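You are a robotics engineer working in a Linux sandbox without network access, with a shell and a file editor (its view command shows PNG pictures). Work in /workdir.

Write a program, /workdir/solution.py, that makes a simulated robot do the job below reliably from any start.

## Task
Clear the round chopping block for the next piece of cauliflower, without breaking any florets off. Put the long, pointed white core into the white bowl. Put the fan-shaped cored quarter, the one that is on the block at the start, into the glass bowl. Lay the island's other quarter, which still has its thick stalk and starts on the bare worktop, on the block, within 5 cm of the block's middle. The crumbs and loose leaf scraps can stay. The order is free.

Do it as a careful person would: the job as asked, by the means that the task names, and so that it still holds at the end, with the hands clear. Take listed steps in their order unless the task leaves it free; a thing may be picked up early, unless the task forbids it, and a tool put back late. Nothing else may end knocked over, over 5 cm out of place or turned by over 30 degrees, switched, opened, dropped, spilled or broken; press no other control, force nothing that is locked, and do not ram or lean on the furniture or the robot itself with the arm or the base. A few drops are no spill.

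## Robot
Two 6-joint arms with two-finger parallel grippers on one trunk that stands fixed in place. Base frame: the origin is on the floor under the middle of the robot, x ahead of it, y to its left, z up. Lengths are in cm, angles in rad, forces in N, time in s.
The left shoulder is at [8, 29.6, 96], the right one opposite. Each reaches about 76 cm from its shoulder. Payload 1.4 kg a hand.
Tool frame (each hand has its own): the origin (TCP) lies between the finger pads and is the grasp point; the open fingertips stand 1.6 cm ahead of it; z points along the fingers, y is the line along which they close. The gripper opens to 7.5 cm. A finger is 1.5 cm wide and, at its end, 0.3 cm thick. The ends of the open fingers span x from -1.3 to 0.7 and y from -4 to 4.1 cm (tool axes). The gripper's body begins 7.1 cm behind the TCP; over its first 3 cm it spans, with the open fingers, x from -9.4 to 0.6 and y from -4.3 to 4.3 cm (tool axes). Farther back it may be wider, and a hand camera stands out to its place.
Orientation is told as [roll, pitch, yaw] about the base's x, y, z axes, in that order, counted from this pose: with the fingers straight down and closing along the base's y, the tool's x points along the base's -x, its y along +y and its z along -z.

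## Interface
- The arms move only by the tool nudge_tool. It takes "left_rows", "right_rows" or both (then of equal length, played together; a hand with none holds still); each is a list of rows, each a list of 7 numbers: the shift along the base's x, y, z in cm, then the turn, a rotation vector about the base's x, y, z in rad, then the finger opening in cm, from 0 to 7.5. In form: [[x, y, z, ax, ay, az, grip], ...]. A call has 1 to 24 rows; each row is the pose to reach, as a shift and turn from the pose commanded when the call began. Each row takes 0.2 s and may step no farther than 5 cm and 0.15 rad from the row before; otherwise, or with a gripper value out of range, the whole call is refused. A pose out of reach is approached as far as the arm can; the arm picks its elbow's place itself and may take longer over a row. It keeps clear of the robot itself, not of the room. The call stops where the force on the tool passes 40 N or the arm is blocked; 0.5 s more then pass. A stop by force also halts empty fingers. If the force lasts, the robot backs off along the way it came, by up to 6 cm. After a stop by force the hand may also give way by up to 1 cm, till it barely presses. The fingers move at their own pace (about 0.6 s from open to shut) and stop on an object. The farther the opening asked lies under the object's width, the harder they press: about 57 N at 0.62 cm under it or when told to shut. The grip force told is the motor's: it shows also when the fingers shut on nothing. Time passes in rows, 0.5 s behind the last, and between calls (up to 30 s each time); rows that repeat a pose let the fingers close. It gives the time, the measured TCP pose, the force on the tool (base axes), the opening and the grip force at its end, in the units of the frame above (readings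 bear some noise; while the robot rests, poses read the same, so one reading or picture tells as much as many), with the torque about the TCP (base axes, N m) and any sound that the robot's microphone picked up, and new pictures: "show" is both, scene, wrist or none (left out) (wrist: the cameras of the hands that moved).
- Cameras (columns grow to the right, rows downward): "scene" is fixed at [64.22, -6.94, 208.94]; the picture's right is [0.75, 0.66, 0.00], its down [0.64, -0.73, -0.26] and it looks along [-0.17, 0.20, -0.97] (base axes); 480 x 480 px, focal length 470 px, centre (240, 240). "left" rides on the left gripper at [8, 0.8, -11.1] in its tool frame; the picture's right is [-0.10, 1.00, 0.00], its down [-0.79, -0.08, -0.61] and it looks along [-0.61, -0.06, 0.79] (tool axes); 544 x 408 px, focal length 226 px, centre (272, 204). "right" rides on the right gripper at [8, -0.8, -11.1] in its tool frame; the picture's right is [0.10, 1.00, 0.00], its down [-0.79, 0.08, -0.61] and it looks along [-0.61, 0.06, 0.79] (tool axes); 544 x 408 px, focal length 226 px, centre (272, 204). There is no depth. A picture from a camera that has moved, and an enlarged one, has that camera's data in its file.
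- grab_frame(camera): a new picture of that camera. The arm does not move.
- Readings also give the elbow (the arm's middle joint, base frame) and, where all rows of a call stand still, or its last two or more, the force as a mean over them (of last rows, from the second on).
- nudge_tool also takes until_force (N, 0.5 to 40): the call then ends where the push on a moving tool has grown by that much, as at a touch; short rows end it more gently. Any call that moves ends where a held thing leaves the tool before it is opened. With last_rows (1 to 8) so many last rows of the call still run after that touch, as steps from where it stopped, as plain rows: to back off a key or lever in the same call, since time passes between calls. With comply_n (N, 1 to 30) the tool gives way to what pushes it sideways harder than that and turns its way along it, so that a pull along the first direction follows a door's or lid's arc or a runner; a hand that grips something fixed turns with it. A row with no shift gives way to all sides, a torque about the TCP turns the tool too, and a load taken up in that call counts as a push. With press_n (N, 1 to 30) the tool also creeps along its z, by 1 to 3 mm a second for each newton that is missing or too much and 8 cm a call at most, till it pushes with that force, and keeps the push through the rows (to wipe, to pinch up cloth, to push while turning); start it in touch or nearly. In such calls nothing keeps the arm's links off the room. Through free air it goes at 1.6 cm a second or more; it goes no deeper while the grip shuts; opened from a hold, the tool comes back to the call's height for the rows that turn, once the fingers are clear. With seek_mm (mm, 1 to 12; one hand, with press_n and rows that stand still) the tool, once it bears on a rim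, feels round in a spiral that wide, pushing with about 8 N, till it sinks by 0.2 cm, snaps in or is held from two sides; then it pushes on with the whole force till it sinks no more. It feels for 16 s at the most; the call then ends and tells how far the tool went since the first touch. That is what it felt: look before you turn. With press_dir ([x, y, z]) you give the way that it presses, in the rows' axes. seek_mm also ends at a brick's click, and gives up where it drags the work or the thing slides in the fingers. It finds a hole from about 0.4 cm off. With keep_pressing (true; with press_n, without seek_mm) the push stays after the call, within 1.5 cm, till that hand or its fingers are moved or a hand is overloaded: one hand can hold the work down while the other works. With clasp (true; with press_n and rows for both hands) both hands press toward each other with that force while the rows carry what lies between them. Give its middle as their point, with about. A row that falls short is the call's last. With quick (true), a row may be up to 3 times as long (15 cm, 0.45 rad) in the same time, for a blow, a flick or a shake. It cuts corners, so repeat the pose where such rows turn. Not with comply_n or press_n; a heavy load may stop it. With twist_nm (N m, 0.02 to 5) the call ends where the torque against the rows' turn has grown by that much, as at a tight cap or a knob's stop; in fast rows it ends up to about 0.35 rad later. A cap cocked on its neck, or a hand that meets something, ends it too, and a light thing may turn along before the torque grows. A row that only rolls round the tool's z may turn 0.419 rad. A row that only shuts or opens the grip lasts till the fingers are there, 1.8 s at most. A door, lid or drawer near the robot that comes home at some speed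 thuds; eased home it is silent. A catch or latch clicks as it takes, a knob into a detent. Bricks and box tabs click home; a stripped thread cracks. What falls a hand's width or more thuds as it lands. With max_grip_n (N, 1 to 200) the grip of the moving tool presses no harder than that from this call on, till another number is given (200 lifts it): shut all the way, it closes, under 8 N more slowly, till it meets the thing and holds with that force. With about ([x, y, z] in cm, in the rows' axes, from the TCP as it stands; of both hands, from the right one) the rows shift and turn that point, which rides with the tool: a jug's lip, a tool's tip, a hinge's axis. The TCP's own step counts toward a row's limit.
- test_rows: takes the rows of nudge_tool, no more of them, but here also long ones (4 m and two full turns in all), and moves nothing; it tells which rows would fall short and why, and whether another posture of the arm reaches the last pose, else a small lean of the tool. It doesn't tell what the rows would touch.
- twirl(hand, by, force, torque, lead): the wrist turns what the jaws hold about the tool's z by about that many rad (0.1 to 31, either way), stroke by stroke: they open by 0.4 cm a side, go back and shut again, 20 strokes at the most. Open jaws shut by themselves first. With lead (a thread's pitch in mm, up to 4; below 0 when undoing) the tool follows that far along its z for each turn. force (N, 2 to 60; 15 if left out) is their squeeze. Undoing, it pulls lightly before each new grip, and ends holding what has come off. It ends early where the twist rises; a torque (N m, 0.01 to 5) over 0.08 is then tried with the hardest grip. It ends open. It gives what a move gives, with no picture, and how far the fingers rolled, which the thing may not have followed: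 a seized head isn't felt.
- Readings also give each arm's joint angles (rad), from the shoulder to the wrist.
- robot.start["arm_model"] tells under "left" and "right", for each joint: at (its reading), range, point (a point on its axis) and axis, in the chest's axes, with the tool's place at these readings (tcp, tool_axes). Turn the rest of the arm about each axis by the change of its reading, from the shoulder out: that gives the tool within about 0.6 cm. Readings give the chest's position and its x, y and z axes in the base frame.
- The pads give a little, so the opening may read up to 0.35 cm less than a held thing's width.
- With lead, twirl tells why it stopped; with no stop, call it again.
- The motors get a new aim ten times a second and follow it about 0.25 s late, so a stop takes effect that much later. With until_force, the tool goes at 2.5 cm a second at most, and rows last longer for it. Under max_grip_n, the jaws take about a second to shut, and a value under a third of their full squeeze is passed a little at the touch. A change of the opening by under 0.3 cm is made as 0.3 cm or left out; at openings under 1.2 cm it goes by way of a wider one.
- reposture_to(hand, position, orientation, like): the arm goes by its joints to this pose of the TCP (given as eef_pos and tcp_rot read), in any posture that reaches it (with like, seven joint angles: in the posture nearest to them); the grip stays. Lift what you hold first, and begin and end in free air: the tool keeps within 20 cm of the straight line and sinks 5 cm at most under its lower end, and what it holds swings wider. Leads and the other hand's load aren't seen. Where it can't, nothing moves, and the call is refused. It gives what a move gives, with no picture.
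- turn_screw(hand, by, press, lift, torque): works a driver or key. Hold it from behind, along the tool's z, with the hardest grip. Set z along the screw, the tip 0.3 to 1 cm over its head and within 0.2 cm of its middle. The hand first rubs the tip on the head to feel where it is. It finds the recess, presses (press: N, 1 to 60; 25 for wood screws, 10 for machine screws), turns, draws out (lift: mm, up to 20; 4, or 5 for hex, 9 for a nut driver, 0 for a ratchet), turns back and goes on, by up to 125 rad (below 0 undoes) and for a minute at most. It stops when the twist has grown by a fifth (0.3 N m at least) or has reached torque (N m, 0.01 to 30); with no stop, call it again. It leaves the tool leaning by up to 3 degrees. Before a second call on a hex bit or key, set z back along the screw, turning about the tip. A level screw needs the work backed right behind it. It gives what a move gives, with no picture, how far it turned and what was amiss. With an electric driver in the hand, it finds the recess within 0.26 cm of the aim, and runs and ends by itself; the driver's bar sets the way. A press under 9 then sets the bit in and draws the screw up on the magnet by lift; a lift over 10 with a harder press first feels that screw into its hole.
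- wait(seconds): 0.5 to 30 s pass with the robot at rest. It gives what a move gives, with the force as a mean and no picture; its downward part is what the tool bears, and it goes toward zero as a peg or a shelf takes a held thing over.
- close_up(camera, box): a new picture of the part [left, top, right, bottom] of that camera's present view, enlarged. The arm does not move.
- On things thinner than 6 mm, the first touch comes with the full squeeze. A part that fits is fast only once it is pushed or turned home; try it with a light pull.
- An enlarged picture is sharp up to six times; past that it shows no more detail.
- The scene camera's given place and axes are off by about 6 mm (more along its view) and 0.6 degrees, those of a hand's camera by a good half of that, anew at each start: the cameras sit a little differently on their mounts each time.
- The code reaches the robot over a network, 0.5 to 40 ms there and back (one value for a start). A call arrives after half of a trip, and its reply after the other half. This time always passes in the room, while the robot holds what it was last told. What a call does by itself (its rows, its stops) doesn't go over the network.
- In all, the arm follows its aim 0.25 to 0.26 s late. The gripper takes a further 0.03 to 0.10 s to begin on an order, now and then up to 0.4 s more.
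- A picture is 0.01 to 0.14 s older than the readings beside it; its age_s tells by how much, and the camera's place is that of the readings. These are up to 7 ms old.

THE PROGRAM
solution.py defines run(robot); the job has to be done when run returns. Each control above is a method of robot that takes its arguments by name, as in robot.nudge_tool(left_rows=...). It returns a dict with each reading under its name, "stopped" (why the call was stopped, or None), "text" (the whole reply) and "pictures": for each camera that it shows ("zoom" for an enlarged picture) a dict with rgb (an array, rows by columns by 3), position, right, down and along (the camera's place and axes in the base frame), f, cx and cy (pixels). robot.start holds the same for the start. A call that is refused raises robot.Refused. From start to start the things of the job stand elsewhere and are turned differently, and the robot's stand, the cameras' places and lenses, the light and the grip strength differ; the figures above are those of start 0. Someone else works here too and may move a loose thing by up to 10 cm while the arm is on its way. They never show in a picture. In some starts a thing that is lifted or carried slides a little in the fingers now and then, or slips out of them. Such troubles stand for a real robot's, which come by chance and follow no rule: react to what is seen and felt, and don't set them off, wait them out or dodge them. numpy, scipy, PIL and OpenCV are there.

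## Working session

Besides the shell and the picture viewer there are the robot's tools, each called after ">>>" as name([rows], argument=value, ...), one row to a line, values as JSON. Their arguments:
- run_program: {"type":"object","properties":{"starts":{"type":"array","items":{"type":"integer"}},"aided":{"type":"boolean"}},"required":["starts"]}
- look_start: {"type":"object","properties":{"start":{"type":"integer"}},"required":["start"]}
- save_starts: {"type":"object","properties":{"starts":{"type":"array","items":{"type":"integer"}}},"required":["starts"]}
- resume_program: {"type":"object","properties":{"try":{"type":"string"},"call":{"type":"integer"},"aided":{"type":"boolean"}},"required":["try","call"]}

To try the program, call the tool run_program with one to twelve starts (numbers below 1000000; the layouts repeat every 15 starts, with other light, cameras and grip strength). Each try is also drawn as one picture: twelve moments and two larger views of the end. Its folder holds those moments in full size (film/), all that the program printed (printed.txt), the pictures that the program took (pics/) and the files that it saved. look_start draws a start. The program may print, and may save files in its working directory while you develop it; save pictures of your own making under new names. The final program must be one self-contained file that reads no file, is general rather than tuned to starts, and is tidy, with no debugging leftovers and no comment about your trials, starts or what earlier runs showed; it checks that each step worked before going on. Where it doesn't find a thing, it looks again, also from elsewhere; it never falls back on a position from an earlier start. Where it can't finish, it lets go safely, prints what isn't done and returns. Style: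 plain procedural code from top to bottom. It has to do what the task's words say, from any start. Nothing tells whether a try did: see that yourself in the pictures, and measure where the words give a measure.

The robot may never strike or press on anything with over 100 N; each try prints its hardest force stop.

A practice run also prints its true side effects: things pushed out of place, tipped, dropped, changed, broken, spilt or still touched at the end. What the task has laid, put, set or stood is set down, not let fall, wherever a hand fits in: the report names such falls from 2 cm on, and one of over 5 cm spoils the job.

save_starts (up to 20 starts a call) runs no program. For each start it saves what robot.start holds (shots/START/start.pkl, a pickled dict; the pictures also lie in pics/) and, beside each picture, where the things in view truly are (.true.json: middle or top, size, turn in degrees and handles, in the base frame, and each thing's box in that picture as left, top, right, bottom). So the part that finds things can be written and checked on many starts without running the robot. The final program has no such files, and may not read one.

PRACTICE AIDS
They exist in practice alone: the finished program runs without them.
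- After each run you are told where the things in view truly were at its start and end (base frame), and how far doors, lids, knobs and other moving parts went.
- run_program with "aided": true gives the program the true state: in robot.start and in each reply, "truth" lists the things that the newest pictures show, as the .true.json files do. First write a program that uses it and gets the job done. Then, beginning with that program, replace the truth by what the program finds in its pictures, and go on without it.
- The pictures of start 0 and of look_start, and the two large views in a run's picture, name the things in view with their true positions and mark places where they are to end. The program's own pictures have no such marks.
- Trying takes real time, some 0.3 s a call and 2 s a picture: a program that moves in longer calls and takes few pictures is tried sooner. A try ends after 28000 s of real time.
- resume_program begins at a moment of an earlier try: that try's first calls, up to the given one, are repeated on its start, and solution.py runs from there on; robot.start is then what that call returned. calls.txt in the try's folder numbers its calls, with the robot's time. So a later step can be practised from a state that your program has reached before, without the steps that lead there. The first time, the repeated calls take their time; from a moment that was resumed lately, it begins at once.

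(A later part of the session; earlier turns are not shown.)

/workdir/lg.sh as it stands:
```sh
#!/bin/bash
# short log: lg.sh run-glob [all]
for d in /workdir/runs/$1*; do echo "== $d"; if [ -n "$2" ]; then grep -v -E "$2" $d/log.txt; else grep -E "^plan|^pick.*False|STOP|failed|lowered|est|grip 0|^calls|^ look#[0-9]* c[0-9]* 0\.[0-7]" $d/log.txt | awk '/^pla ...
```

>>> run_program(starts=[151,152,157,158,159], aided=true)

```text
start 151: the program ran to its end; ended at 259 s after 178 calls; force stops 0; side effects: none; picture: runs/035_start151/film.png
truly, at the start (base frame, cm): cauliflower core middle [56.2, 44.8, 102.0], turned 90.0 degrees; white bowl middle [70.0, 8.0, 95.9], turned 90.0 degrees; cored cauliflower quarter middle [55.4, 26.8, 105.4], turned 90.0 degrees; glass bowl middle [45.6, -4.5, 96.1], turned 76.0 degrees; cauliflower quarter middle [40.0, 18.9, 98.4], turned -90.0 degrees; chopping block top [60.0, 40.0, 99.2], turned 90.0 degrees; small leaf scrap middle [49.2, 37.6, 99.5], turned 90.0 degrees; cauliflower floret middle [39.6, 24.4, 95.1], turned -90.0 degrees; green leaf scrap middle [48.8, 32.9, 99.7], turned 90.0 degrees; cauliflower floret middle [37.3, 21.0, 94.0], turned -90.0 degrees; cauliflower floret middle [42.3, 21.4, 93.9], turned -90.0 degrees; cauliflower floret middle [37.2, 17.4, 94.4], turned -90.0 degrees; cauliflower floret middle [52.5, 28.6, 104.6], turned 90.0 degrees; cauliflower floret middle [37.8, 16.0, 96.5], turned -90.0 degrees; cauliflower floret middle [42.8, 17.6, 94.2], turned -90.0 degrees; cauliflower floret middle [53.5, 27.0, 102.0], turned 90.0 degrees
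truly, at the end (base frame, cm): cauliflower core middle [68.7, 7.0, 94.6], turned 14.0 degrees; white bowl middle [70.0, 8.0, 95.9], turned 90.0 degrees; cored cauliflower quarter middle [44.8, -3.5, 96.8], turned -8.0 degrees; glass bowl middle [44.7, -4.6, 96.1], turned 80.0 degrees; cauliflower quarter middle [58.1, 40.1, 106.2], turned -90.0 degrees; small leaf scrap middle [49.2, 37.6, 99.5], turned 90.0 degrees; green leaf scrap middle [48.8, 32.9, 99.7], turned 90.0 degrees; cauliflower floret middle [55.4, 42.2, 101.8], turned -90.0 degrees; cauliflower floret middle [55.3, 38.5, 102.2], turned -90.0 degrees; cauliflower floret middle [55.8, 37.2, 104.3], turned -90.0 degrees; cauliflower floret middle [57.6, 45.5, 102.9], turned -90.0 degrees; cauliflower crumb middle [56.2, 51.4, 99.3], turned 90.0 degrees; pale leaf rib middle [56.8, 34.3, 99.8], turned 90.0 degrees; cauliflower floret middle [60.7, 37.5, 104.2], turned -90.0 degrees; cauliflower floret middle [60.4, 42.5, 101.7], turned -90.0 degrees; cauliflower leaf middle [60.8, 36.3, 104.5], turned -90.0 degrees
truly, parts that move: west island top drawer slides from 0 (shut) to 420 (open) mm: 0 at the start, 0 to 0 on the way, 0 at the end

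start 152: the program ran to its end; ended at 447 s after 291 calls; force stops 0; side effects: floret a1 was pushed out of place; trim was pushed out of place; floret a2 was pushed out of place; floret a1 came off; floret a2 came off; floret a5 came off; picture: runs/035_start152/film.png
truly, at the start (base frame, cm): cauliflower core middle [56.2, 44.8, 102.0], turned 90.0 degrees; white bowl middle [70.0, 8.0, 95.9], turned 90.0 degrees; cored cauliflower quarter middle [55.4, 26.8, 105.4], turned 90.0 degrees; glass bowl middle [44.8, -4.2, 96.1], turned -11.0 degrees; cauliflower quarter middle [40.0, 18.9, 98.4], turned -90.0 degrees; chopping block top [60.0, 40.0, 99.2], turned 90.0 degrees; small leaf scrap middle [49.2, 37.6, 99.5], turned 90.0 degrees; cauliflower floret middle [39.6, 24.4, 95.1], turned -90.0 degrees; green leaf scrap middle [48.8, 32.9, 99.7], turned 90.0 degrees; cauliflower floret middle [37.3, 21.0, 94.0], turned -90.0 degrees; cauliflower floret middle [42.3, 21.4, 93.9], turned -90.0 degrees; cauliflower floret middle [37.2, 17.4, 94.4], turned -90.0 degrees; cauliflower floret middle [52.5, 28.6, 104.6], turned 90.0 degrees; cauliflower floret middle [37.8, 16.0, 96.5], turned -90.0 degrees; cauliflower floret middle [42.8, 17.6, 94.2], turned -90.0 degrees; cauliflower floret middle [53.5, 27.0, 102.0], turned 90.0 degrees
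truly, at the end (base frame, cm): cauliflower core middle [56.2, 44.8, 102.0], turned 90.0 degrees; white bowl middle [70.0, 8.0, 95.9], turned 90.0 degrees; cored cauliflower quarter middle [52.2, 39.1, 103.5], turned -46.0 degrees; glass bowl middle [44.8, -4.2, 96.1], turned -11.0 degrees; cauliflower quarter middle [40.0, 18.9, 98.4], turned -90.0 degrees; chopping block top [60.0, 40.0, 99.2], turned 90.0 degrees; small leaf scrap middle [48.8, 38.2, 99.5], turned 77.0 degrees; cauliflower floret middle [50.0, 37.2, 101.4], turned -46.0 degrees; cauliflower crumb middle [46.7, 30.6, 99.4], turned 90.0 degrees; green leaf scrap middle [48.0, 32.9, 99.7], turned 89.0 degrees; cauliflower floret middle [39.6, 24.4, 95.1], turned -90.0 degrees; cauliflower floret middle [37.3, 21.0, 94.0], turned -90.0 degrees; cauliflower floret middle [55.2, 36.5, 101.5], turned -46.0 degrees; cauliflower floret middle [56.6, 36.5, 104.0], turned -46.0 degrees; cauliflower floret middle [42.3, 21.4, 93.9], turned -90.0 degrees; cauliflower floret middle [51.4, 26.0, 101.1], turned 119.0 degrees
Not done: the cored quarter was not seen in the glass bowl.
Not done: the stalk quarter was not seen on the middle of the block.
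Not done: the core was not seen in the white bowl.

start 157: the program ran to its end; ended at 334 s after 214 calls; force stops 0; side effects: floret b4 was pushed out of place; floret b4 came off; picture: runs/035_start157/film.png
truly, at the start (base frame, cm): cauliflower core middle [56.2, 44.8, 102.0], turned 90.0 degrees; white bowl middle [70.0, 8.0, 95.9], turned 90.0 degrees; cored cauliflower quarter middle [55.4, 26.8, 105.4], turned 90.0 degrees; glass bowl middle [43.4, -6.5, 96.1], turned 163.0 degrees; cauliflower quarter middle [40.0, 18.9, 98.4], turned -90.0 degrees; chopping block top [60.0, 40.0, 99.2], turned 90.0 degrees; small leaf scrap middle [49.2, 37.6, 99.5], turned 90.0 degrees; cauliflower floret middle [39.6, 24.4, 95.1], turned -90.0 degrees; green leaf scrap middle [48.8, 32.9, 99.7], turned 90.0 degrees; cauliflower floret middle [37.3, 21.0, 94.0], turned -90.0 degrees; cauliflower floret middle [42.3, 21.4, 93.9], turned -90.0 degrees; cauliflower floret middle [37.2, 17.4, 94.4], turned -90.0 degrees; cauliflower floret middle [52.5, 28.6, 104.6], turned 90.0 degrees; cauliflower floret middle [37.8, 16.0, 96.5], turned -90.0 degrees; cauliflower floret middle [42.8, 17.6, 94.2], turned -90.0 degrees; cauliflower floret middle [53.5, 27.0, 102.0], turned 90.0 degrees
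truly, at the end (base frame, cm): cauliflower core middle [69.1, 6.8, 95.7], turned 165.0 degrees; white bowl middle [70.0, 8.0, 95.9], turned 90.0 degrees; cored cauliflower quarter middle [42.6, -5.8, 98.2], turned 21.0 degrees; glass bowl middle [43.4, -6.5, 96.1], turned 163.0 degrees; cauliflower quarter middle [57.7, 39.3, 106.2], turned -93.0 degrees; small leaf scrap middle [49.2, 37.6, 99.5], turned 90.0 degrees; green leaf scrap middle [48.8, 32.9, 99.7], turned 90.0 degrees; cauliflower floret middle [55.3, 36.6, 104.4], turned -93.0 degrees; cauliflower floret middle [55.1, 41.6, 101.8], turned -93.0 degrees; cauliflower floret middle [54.7, 32.7, 101.3], turned -79.0 degrees; cauliflower floret middle [57.6, 44.8, 102.9], turned -93.0 degrees; cauliflower floret middle [38.8, -10.0, 98.7], turned 21.0 degrees; cauliflower floret middle [60.2, 36.6, 104.2], turned -93.0 degrees; cauliflower floret middle [60.1, 41.7, 101.7], turned -93.0 degrees; cauliflower leaf middle [60.2, 35.4, 104.5], turned -93.0 degrees; pale leaf rib middle [57.4, 35.1, 99.8], turned 78.0 degrees
truly, parts that move: west island top drawer slides from 0 (shut) to 420 (open) mm: 0 at the start, 0 to 0 on the way, 0 at the end

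start 158: the program ran to its end; ended at 355 s after 236 calls; force stops 0; side effects: crumb is still touched; picture: runs/035_start158/film.png
truly, at the start (base frame, cm): cauliflower core middle [56.2, 44.8, 102.0], turned 90.0 degrees; white bowl middle [70.0, 8.0, 95.9], turned 90.0 degrees; cored cauliflower quarter middle [55.4, 26.8, 105.4], turned 90.0 degrees; glass bowl middle [43.7, -7.5, 96.1], turned 121.0 degrees; cauliflower quarter middle [40.0, 18.9, 98.4], turned -90.0 degrees; chopping block top [60.0, 40.0, 99.2], turned 90.0 degrees; small leaf scrap middle [49.2, 37.6, 99.5], turned 90.0 degrees; cauliflower floret middle [39.6, 24.4, 95.1], turned -90.0 degrees; green leaf scrap middle [48.8, 32.9, 99.7], turned 90.0 degrees; cauliflower floret middle [37.3, 21.0, 94.0], turned -90.0 degrees; cauliflower floret middle [42.3, 21.4, 93.9], turned -90.0 degrees; cauliflower floret middle [37.2, 17.4, 94.4], turned -90.0 degrees; cauliflower floret middle [52.5, 28.6, 104.6], turned 90.0 degrees; cauliflower floret middle [37.8, 16.0, 96.5], turned -90.0 degrees; cauliflower floret middle [42.8, 17.6, 94.2], turned -90.0 degrees; cauliflower floret middle [53.5, 27.0, 102.0], turned 90.0 degrees
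truly, at the end (base frame, cm): cauliflower core middle [69.5, 6.7, 95.7], turned 171.0 degrees; white bowl middle [70.0, 8.0, 95.9], turned 90.0 degrees; cored cauliflower quarter middle [42.7, -5.9, 98.2], turned 42.0 degrees; glass bowl middle [43.7, -7.5, 96.1], turned 121.0 degrees; cauliflower quarter middle [60.1, 40.7, 106.3], turned -94.0 degrees; chopping block top [60.0, 40.0, 99.2], turned 90.0 degrees; small leaf scrap middle [49.2, 37.6, 99.5], turned 90.0 degrees; cauliflower crumb middle [46.7, 30.6, 99.4], turned 90.0 degrees; green leaf scrap middle [48.8, 32.9, 99.7], turned 90.0 degrees; cauliflower floret middle [57.7, 37.8, 104.5], turned -94.0 degrees; cauliflower floret middle [57.3, 39.1, 102.4], turned -94.0 degrees; cauliflower crumb middle [56.2, 51.4, 99.3], turned 90.0 degrees; cauliflower floret middle [57.6, 42.6, 101.7], turned -94.0 degrees; pale leaf rib middle [56.8, 34.5, 99.8], turned 92.0 degrees; cauliflower floret middle [60.1, 45.9, 102.6], turned -94.0 degrees; cauliflower floret middle [62.6, 37.8, 104.5], turned -94.0 degrees
truly, parts that move: west island top drawer slides from 0 (shut) to 420 (open) mm: 0 at the start, 0 to 0 on the way, 0 at the end

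start 159: the program ran to its end; ended at 259 s after 168 calls; force stops 0; side effects: trim on the floor; floret b6 was pushed out of place; trim was pushed out of place; trim was pushed out of place; floret b4 was pushed out of place; floret b4 came off; picture: runs/035_start159/film.png
truly, at the start (base frame, cm): cauliflower core middle [56.2, 44.8, 102.0], turned 90.0 degrees; white bowl middle [70.0, 8.0, 95.9], turned 90.0 degrees; cored cauliflower quarter middle [55.4, 26.8, 105.4], turned 90.0 degrees; glass bowl middle [46.0, -7.2, 96.1], turned -83.0 degrees; cauliflower quarter middle [40.0, 18.9, 98.4], turned -90.0 degrees; chopping block top [60.0, 40.0, 99.2], turned 90.0 degrees; small leaf scrap middle [49.2, 37.6, 99.5], turned 90.0 degrees; cauliflower floret middle [39.6, 24.4, 95.1], turned -90.0 degrees; green leaf scrap middle [48.8, 32.9, 99.7], turned 90.0 degrees; cauliflower floret middle [37.3, 21.0, 94.0], turned -90.0 degrees; cauliflower floret middle [42.3, 21.4, 93.9], turned -90.0 degrees; cauliflower floret middle [37.2, 17.4, 94.4], turned -90.0 degrees; cauliflower floret middle [52.5, 28.6, 104.6], turned 90.0 degrees; cauliflower floret middle [37.8, 16.0, 96.5], turned -90.0 degrees; cauliflower floret middle [42.8, 17.6, 94.2], turned -90.0 degrees; cauliflower floret middle [53.5, 27.0, 102.0], turned 90.0 degrees
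truly, at the end (base frame, cm): cauliflower core middle [68.8, 12.4, 97.2], turned -98.0 degrees; white bowl middle [70.0, 8.0, 95.9], turned 90.0 degrees; cored cauliflower quarter middle [48.1, -6.5, 98.1], turned 18.0 degrees; glass bowl middle [49.0, -7.8, 96.1], turned -83.0 degrees; cauliflower quarter middle [58.0, 38.6, 105.1], turned -74.0 degrees; chopping block top [60.0, 40.0, 99.2], turned 90.0 degrees; small leaf scrap middle [49.6, 43.9, 99.5], turned 124.0 degrees; cauliflower crumb middle [46.7, 30.6, 99.4], turned 90.0 degrees; cauliflower floret middle [48.8, 26.3, 100.6], turned 55.0 degrees; cauliflower floret middle [54.5, 37.3, 100.4], turned -38.0 degrees; cauliflower floret middle [57.4, 45.0, 105.3], turned -74.0 degrees; cauliflower floret middle [56.4, 42.9, 101.8], turned -74.0 degrees; pale leaf rib middle [56.6, 33.6, 99.7], turned 99.0 degrees; cauliflower floret middle [61.0, 43.3, 103.9], turned -74.0 degrees; cauliflower floret middle [61.7, 37.7, 103.2], turned -74.0 degrees; cauliflower floret middle [62.2, 40.0, 102.3], turned -74.0 degrees
truly, parts that move: west island top drawer slides from 0 (shut) to 420 (open) mm: 0 at the start, 0 to 0 on the way, 0 at the end
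```

```bash
cd /workdir; ./lg.sh 035_start152 'vessels|^plan.*[0-9]/.*XX' | sed -E 's/ lag \[[^]]*\]//; s/ z\[.*rel z/ rz/' | head -64 | cut -c1-125
```

```text
== /workdir/runs/035_start152
MODE 2 move
 fingers 0.72 [-0.24 0.26 0.34 0. 0. 0. ]
 fingers 0.62 [-0.24 0.26 0.34 0.33 -0.08 -0.15]
 match#2 cored quarter 1 1.00 [ 57.9 25.7 102.8] tilt 0 T[55.4, 26.8, 105.4] y90 t0
 match#3 stalk quarter 1 1.00 [41.6 18.8 94.8] tilt 1 T[40.0, 18.9, 98.4] y-90 t0
 match#4 core 1 0.98 [ 57.8 42.7 100.7] tilt 0 T[56.2, 44.8, 102.0] y90 t0
survey c6 ['cored quarter', 'stalk quarter', 'core'] set()
plan cored quarter left 3.4/2.2 g[-46 4 17] rz 97.9 tilt 29
EVENT belief cored quarter [ 2.3 -0.6]
 look#5 c9 0.97/1 step [ 1.5 2.7 -1.7] 3d miss [ 1.28 -1.36 -7.93] [-0. 1. 3.] w7.5 T[55.4, 26.8, 105.4] y90 t0
plan cored quarter left 2.0/2.3 g[-46 4 17] rz 97.9 tilt 32
 look#6 c14 0.92/3 step [-0.5 1.2 -1.3] 12d miss [-1.42 -0.16 -4.21] [-5. 10. -3.] w7.5 T[55.4, 26.8, 105.4] y90 t0
 look#7 c16 0.90/2 step [ 0.5 -0.5 0.7] 4d miss [-0.1 -0.04 -6.89] [2. 0. 4.] w7.5 T[55.4, 26.8, 105.4] y90 t0
 look#8 c20 0.85/3 step [ 0.1 -0.3 0.3] 6d miss [ 0.84 -0.22 -3.83] [ 0. -6. -1.] w7.5 T[55.4, 26.8, 105.4] y90 t0
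 look#9 c23 0.94/1 step [-0. -0.1 0. ] 2d miss [ 0.2 0.14 -3.53] [ 0. -1. 0.] w7.5 T[55.4, 26.8, 105.4] y90 t0
 look#10 c26 0.96/1 step [ 0.1 -0.1 0. ] 1d miss [ 0.05 -0.16 -1.82] [ 0. -1. -0.] w7.5 T[55.4, 26.8, 105.4] y90 t0
 look#11 c30 0.92/1 step [0.1 0.1 0.1] 0d miss [ 0.2 -0.11 0.02] [-0. 0. -0.] w7.5 T[55.4, 26.8, 105.4] y90 t0
 grip 0 c31 w6.5 F25.7 dz 0.0
pick c34 False
 grip 7.5 c35 w7.49 F0.2 dz 110.7
 match#12 cored quarter 1 0.85 [ 56.7 25.8 102.8] tilt 1 T[54.2, 26.9, 105.2] y88 t3
 match#13 stalk quarter 1 0.99 [41.6 18.8 94.8] tilt 1 T[40.0, 18.9, 98.4] y-90 t0
 match#14 core 1 0.98 [ 57.8 42.6 100.7] tilt 0 T[56.2, 44.8, 102.0] y90 t0
survey c43 ['cored quarter', 'stalk quarter', 'core'] set()
plan cored quarter left 3.4/2.3 g[-46 4 17] rz 97.9 tilt 29
 look#15 c46 0.68/3 step [-1.6 -0.6 0.1] 3d miss [ -0.87 1.15 -11.69] [-1. -1. 3.] w7.5 T[54.2, 26.9, 105.2] y88 t3
plan cored quarter left 1.9/2.4 g[-46 4 17] rz 97.9 tilt 32
EVENT late belief cored quarter [ 2.2 -1.1]
 look#16 c50 0.68/3 step [ 1.2 1.4 -0. ] 2d miss [ 1.46 -1.17 -5.09] [-1. -1. -2.] w7.5 T[54.2, 26.9, 105.2] y88 t3
 look#17 c54 0.79/3 step [-0.3 0.1 -0.6] 8d miss [ 0.27 0.8 -5.43] [ 3. -2. -6.] w7.5 T[54.2, 26.9, 105.2] y88 t3
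 look#18 c57 0.86/3 step [ 0.2 0.4 -0.6] 11d miss [-1.5 0.02 -2.62] [ 3. 10. 4.] w7.5 T[54.2, 26.9, 105.2] y88 t3
 look#19 c60 0.76/3 step [-0.5 0.2 -0.8] 3d miss [-0. 0.28 -2.82] [-2. -2. -1.] w7.5 T[54.2, 26.9, 105.2] y88 t3
 look#20 c63 0.77/3 step [-0.1 -0.5 -0.4] 11d miss [ 0.94 0.17 -3.65] [ 1. -10. -3.] w7.5 T[54.2, 26.9, 105.2] y88 t3
 look#21 c67 0.80/3 step [0.1 0.5 0. ] 5d miss [-0.07 -0.34 -1.45] [1. 4. 2.] w7.5 T[54.2, 26.9, 105.2] y88 t3
 look#22 c71 0.79/3 step [ 0. -0.2 -0.1] 0d miss [-0.12 0.06 -1.62] [ 0. -0. -0.] w7.5 T[54.2, 26.9, 105.2] y88 t3
 look#23 c73 0.79/3 step [0.4 0.2 0.7] 14d miss [-0.52 -0.29 -0.39] [ 0. 13. 5.] w7.5 T[54.2, 26.9, 105.2] y88 t3
 look#24 c75 0.64/3 step [-0. 0. 0.] 1d miss [-0.05 0.14 -1.63] [0. 1. 1.] w7.5 T[54.2, 26.9, 105.2] y88 t3
 look#25 c78 0.68/3 step [ 0. -0.4 0.5] 8d miss [-0.77 -0.06 -0.52] [1. 7. 4.] w7.5 T[54.3, 26.6, 105.2] y95 t3
 look#26 c81 0.76/3 step [-0. -0.1 0.2] 2d miss [-0.01 0.04 -1.85] [0. 1. 2.] w7.5 T[54.3, 26.6, 105.2] y96 t3
 look#27 c83 0.73/3 step [ 0.1 -0.2 0.2] 1d miss [-0.05 -0.07 -0.29] [-0. 0. 1.] w7.5 T[54.1, 26.6, 105.1] y98 t5
 grip 0 c84 w0.0 F10.4 dz 0.0
pick c84 False
 grip 7.5 c85 w7.46 F0.0 dz 106.8
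 match#28 cored quarter 1 0.88 [ 57.3 26. 102.8] tilt 2 T[54.6, 26.9, 105.2] y98 t4
 match#29 stalk quarter 1 1.00 [41.6 18.8 94.8] tilt 1 T[40.0, 18.9, 98.4] y-90 t0
 match#30 core 1 0.98 [ 57.8 42.6 100.7] tilt 0 T[56.2, 44.8, 102.0] y90 t0
survey c93 ['cored quarter', 'stalk quarter', 'core'] set()
plan cored quarter left 3.5/2.4 g[-13 -37 14] rz 97.6 tilt 36
 look#31 c96 0.72/3 step [1.3 1.5 0. ] 3d miss [ 0.69 -0.53 -10.08] [ 2. 1. -3.] w7.47 T[54.6, 26.9, 105.2] y98 t4
plan cored quarter left 2.0/2.4 g[-13 -37 14] rz 97.6 tilt 36
 look#32 c101 0.71/3 step [-0.2 0.2 0.1] 0d miss [ 0.12 0.32 -6. ] [-0. 0. -0.] w7.47 T[54.6, 26.9, 105.2] y98 t4
 look#33 c105 0.75/3 step [-0.2 -0. 0.1] 0d miss [ 0.13 0.23 -3.7 ] [0. 0. 1.] w7.47 T[54.6, 26.9, 105.2] y98 t4
 look#34 c107 0.75/3 step [ 0. -0. 0.] 0d miss [ 0.01 -0. -3.52] [ 0. 0. -0.] w7.47 T[54.6, 26.9, 105.2] y98 t4
 look#35 c110 0.75/3 step [0. 0.1 0.1] 0d miss [ 0.08 0.06 -1.66] [-0. 0. 0.] w7.47 T[54.6, 26.9, 105.2] y98 t4
 look#36 c114 0.75/3 step [-0.2 0.1 0.1] 0d miss [0.36 0.13 0.05] [-0. 0. 1.] w7.47 T[54.7, 26.9, 105.2] y98 t4
 grip 0 c115 w6.69 F24.9 dz 0.0
pick c117 True
EVENT belief glass bowl [2.2 6.3]
 look#37 c118 0.78/3 step [ 0.2 -0.3 0.3] 5d miss [ 0.33 0.31 -0.41] [5. 1. 1.] w6.5 T[54.8, 26.8, 108.3] y98 t5
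placed c120 [ 48.8 2. 107.6]
 grip 7.5 c121 w7.49 F0.0 dz 111.2
 match#38 cored quarter 1 0.57 [42.1 19.2 95. ] tilt 1 T[52.2, 39.1, 103.5] y-46 t110
 match#39 cored quarter 1 0.57 [ 55.6 27.1 102.8] tilt 0 T[52.2, 39.1, 103.5] y-46 t110
```

```bash
cd /workdir && wc -l p*.py && cat build.sh lg.sh
```

```text
   46 p0_head.py
   92 p1_shapes.py
  153 p2_geom.py
  394 p3_vision.py
  283 p4_plan.py
  358 p5_job.py
   33 planes.py
 1359 total
#!/bin/bash
cd /workdir; python mkshapes.py; cat p0_head.py p1_shapes.py p2_geom.py p3_vision.py p4_plan.py p5_job.py $@ > solution.py
#!/bin/bash
# short log: lg.sh run-glob [all]
for d in /workdir/runs/$1*; do echo "== $d"; if [ -n "$2" ]; then grep -v -E "$2" $d/log.txt; else grep -E "^plan|^pick.*False|STOP|failed|lowered|est|grip 0|^calls|^ look#[0-9]* c[0-9]* 0\.[0-7]" $d/log.txt | awk '/^plan/{p=$0;next} {if(p)print p;p="";print}'; fi | sed -E 's/ dq \[[^]]*\]//; s/ +/ /g' | cut -c1-150; done
```

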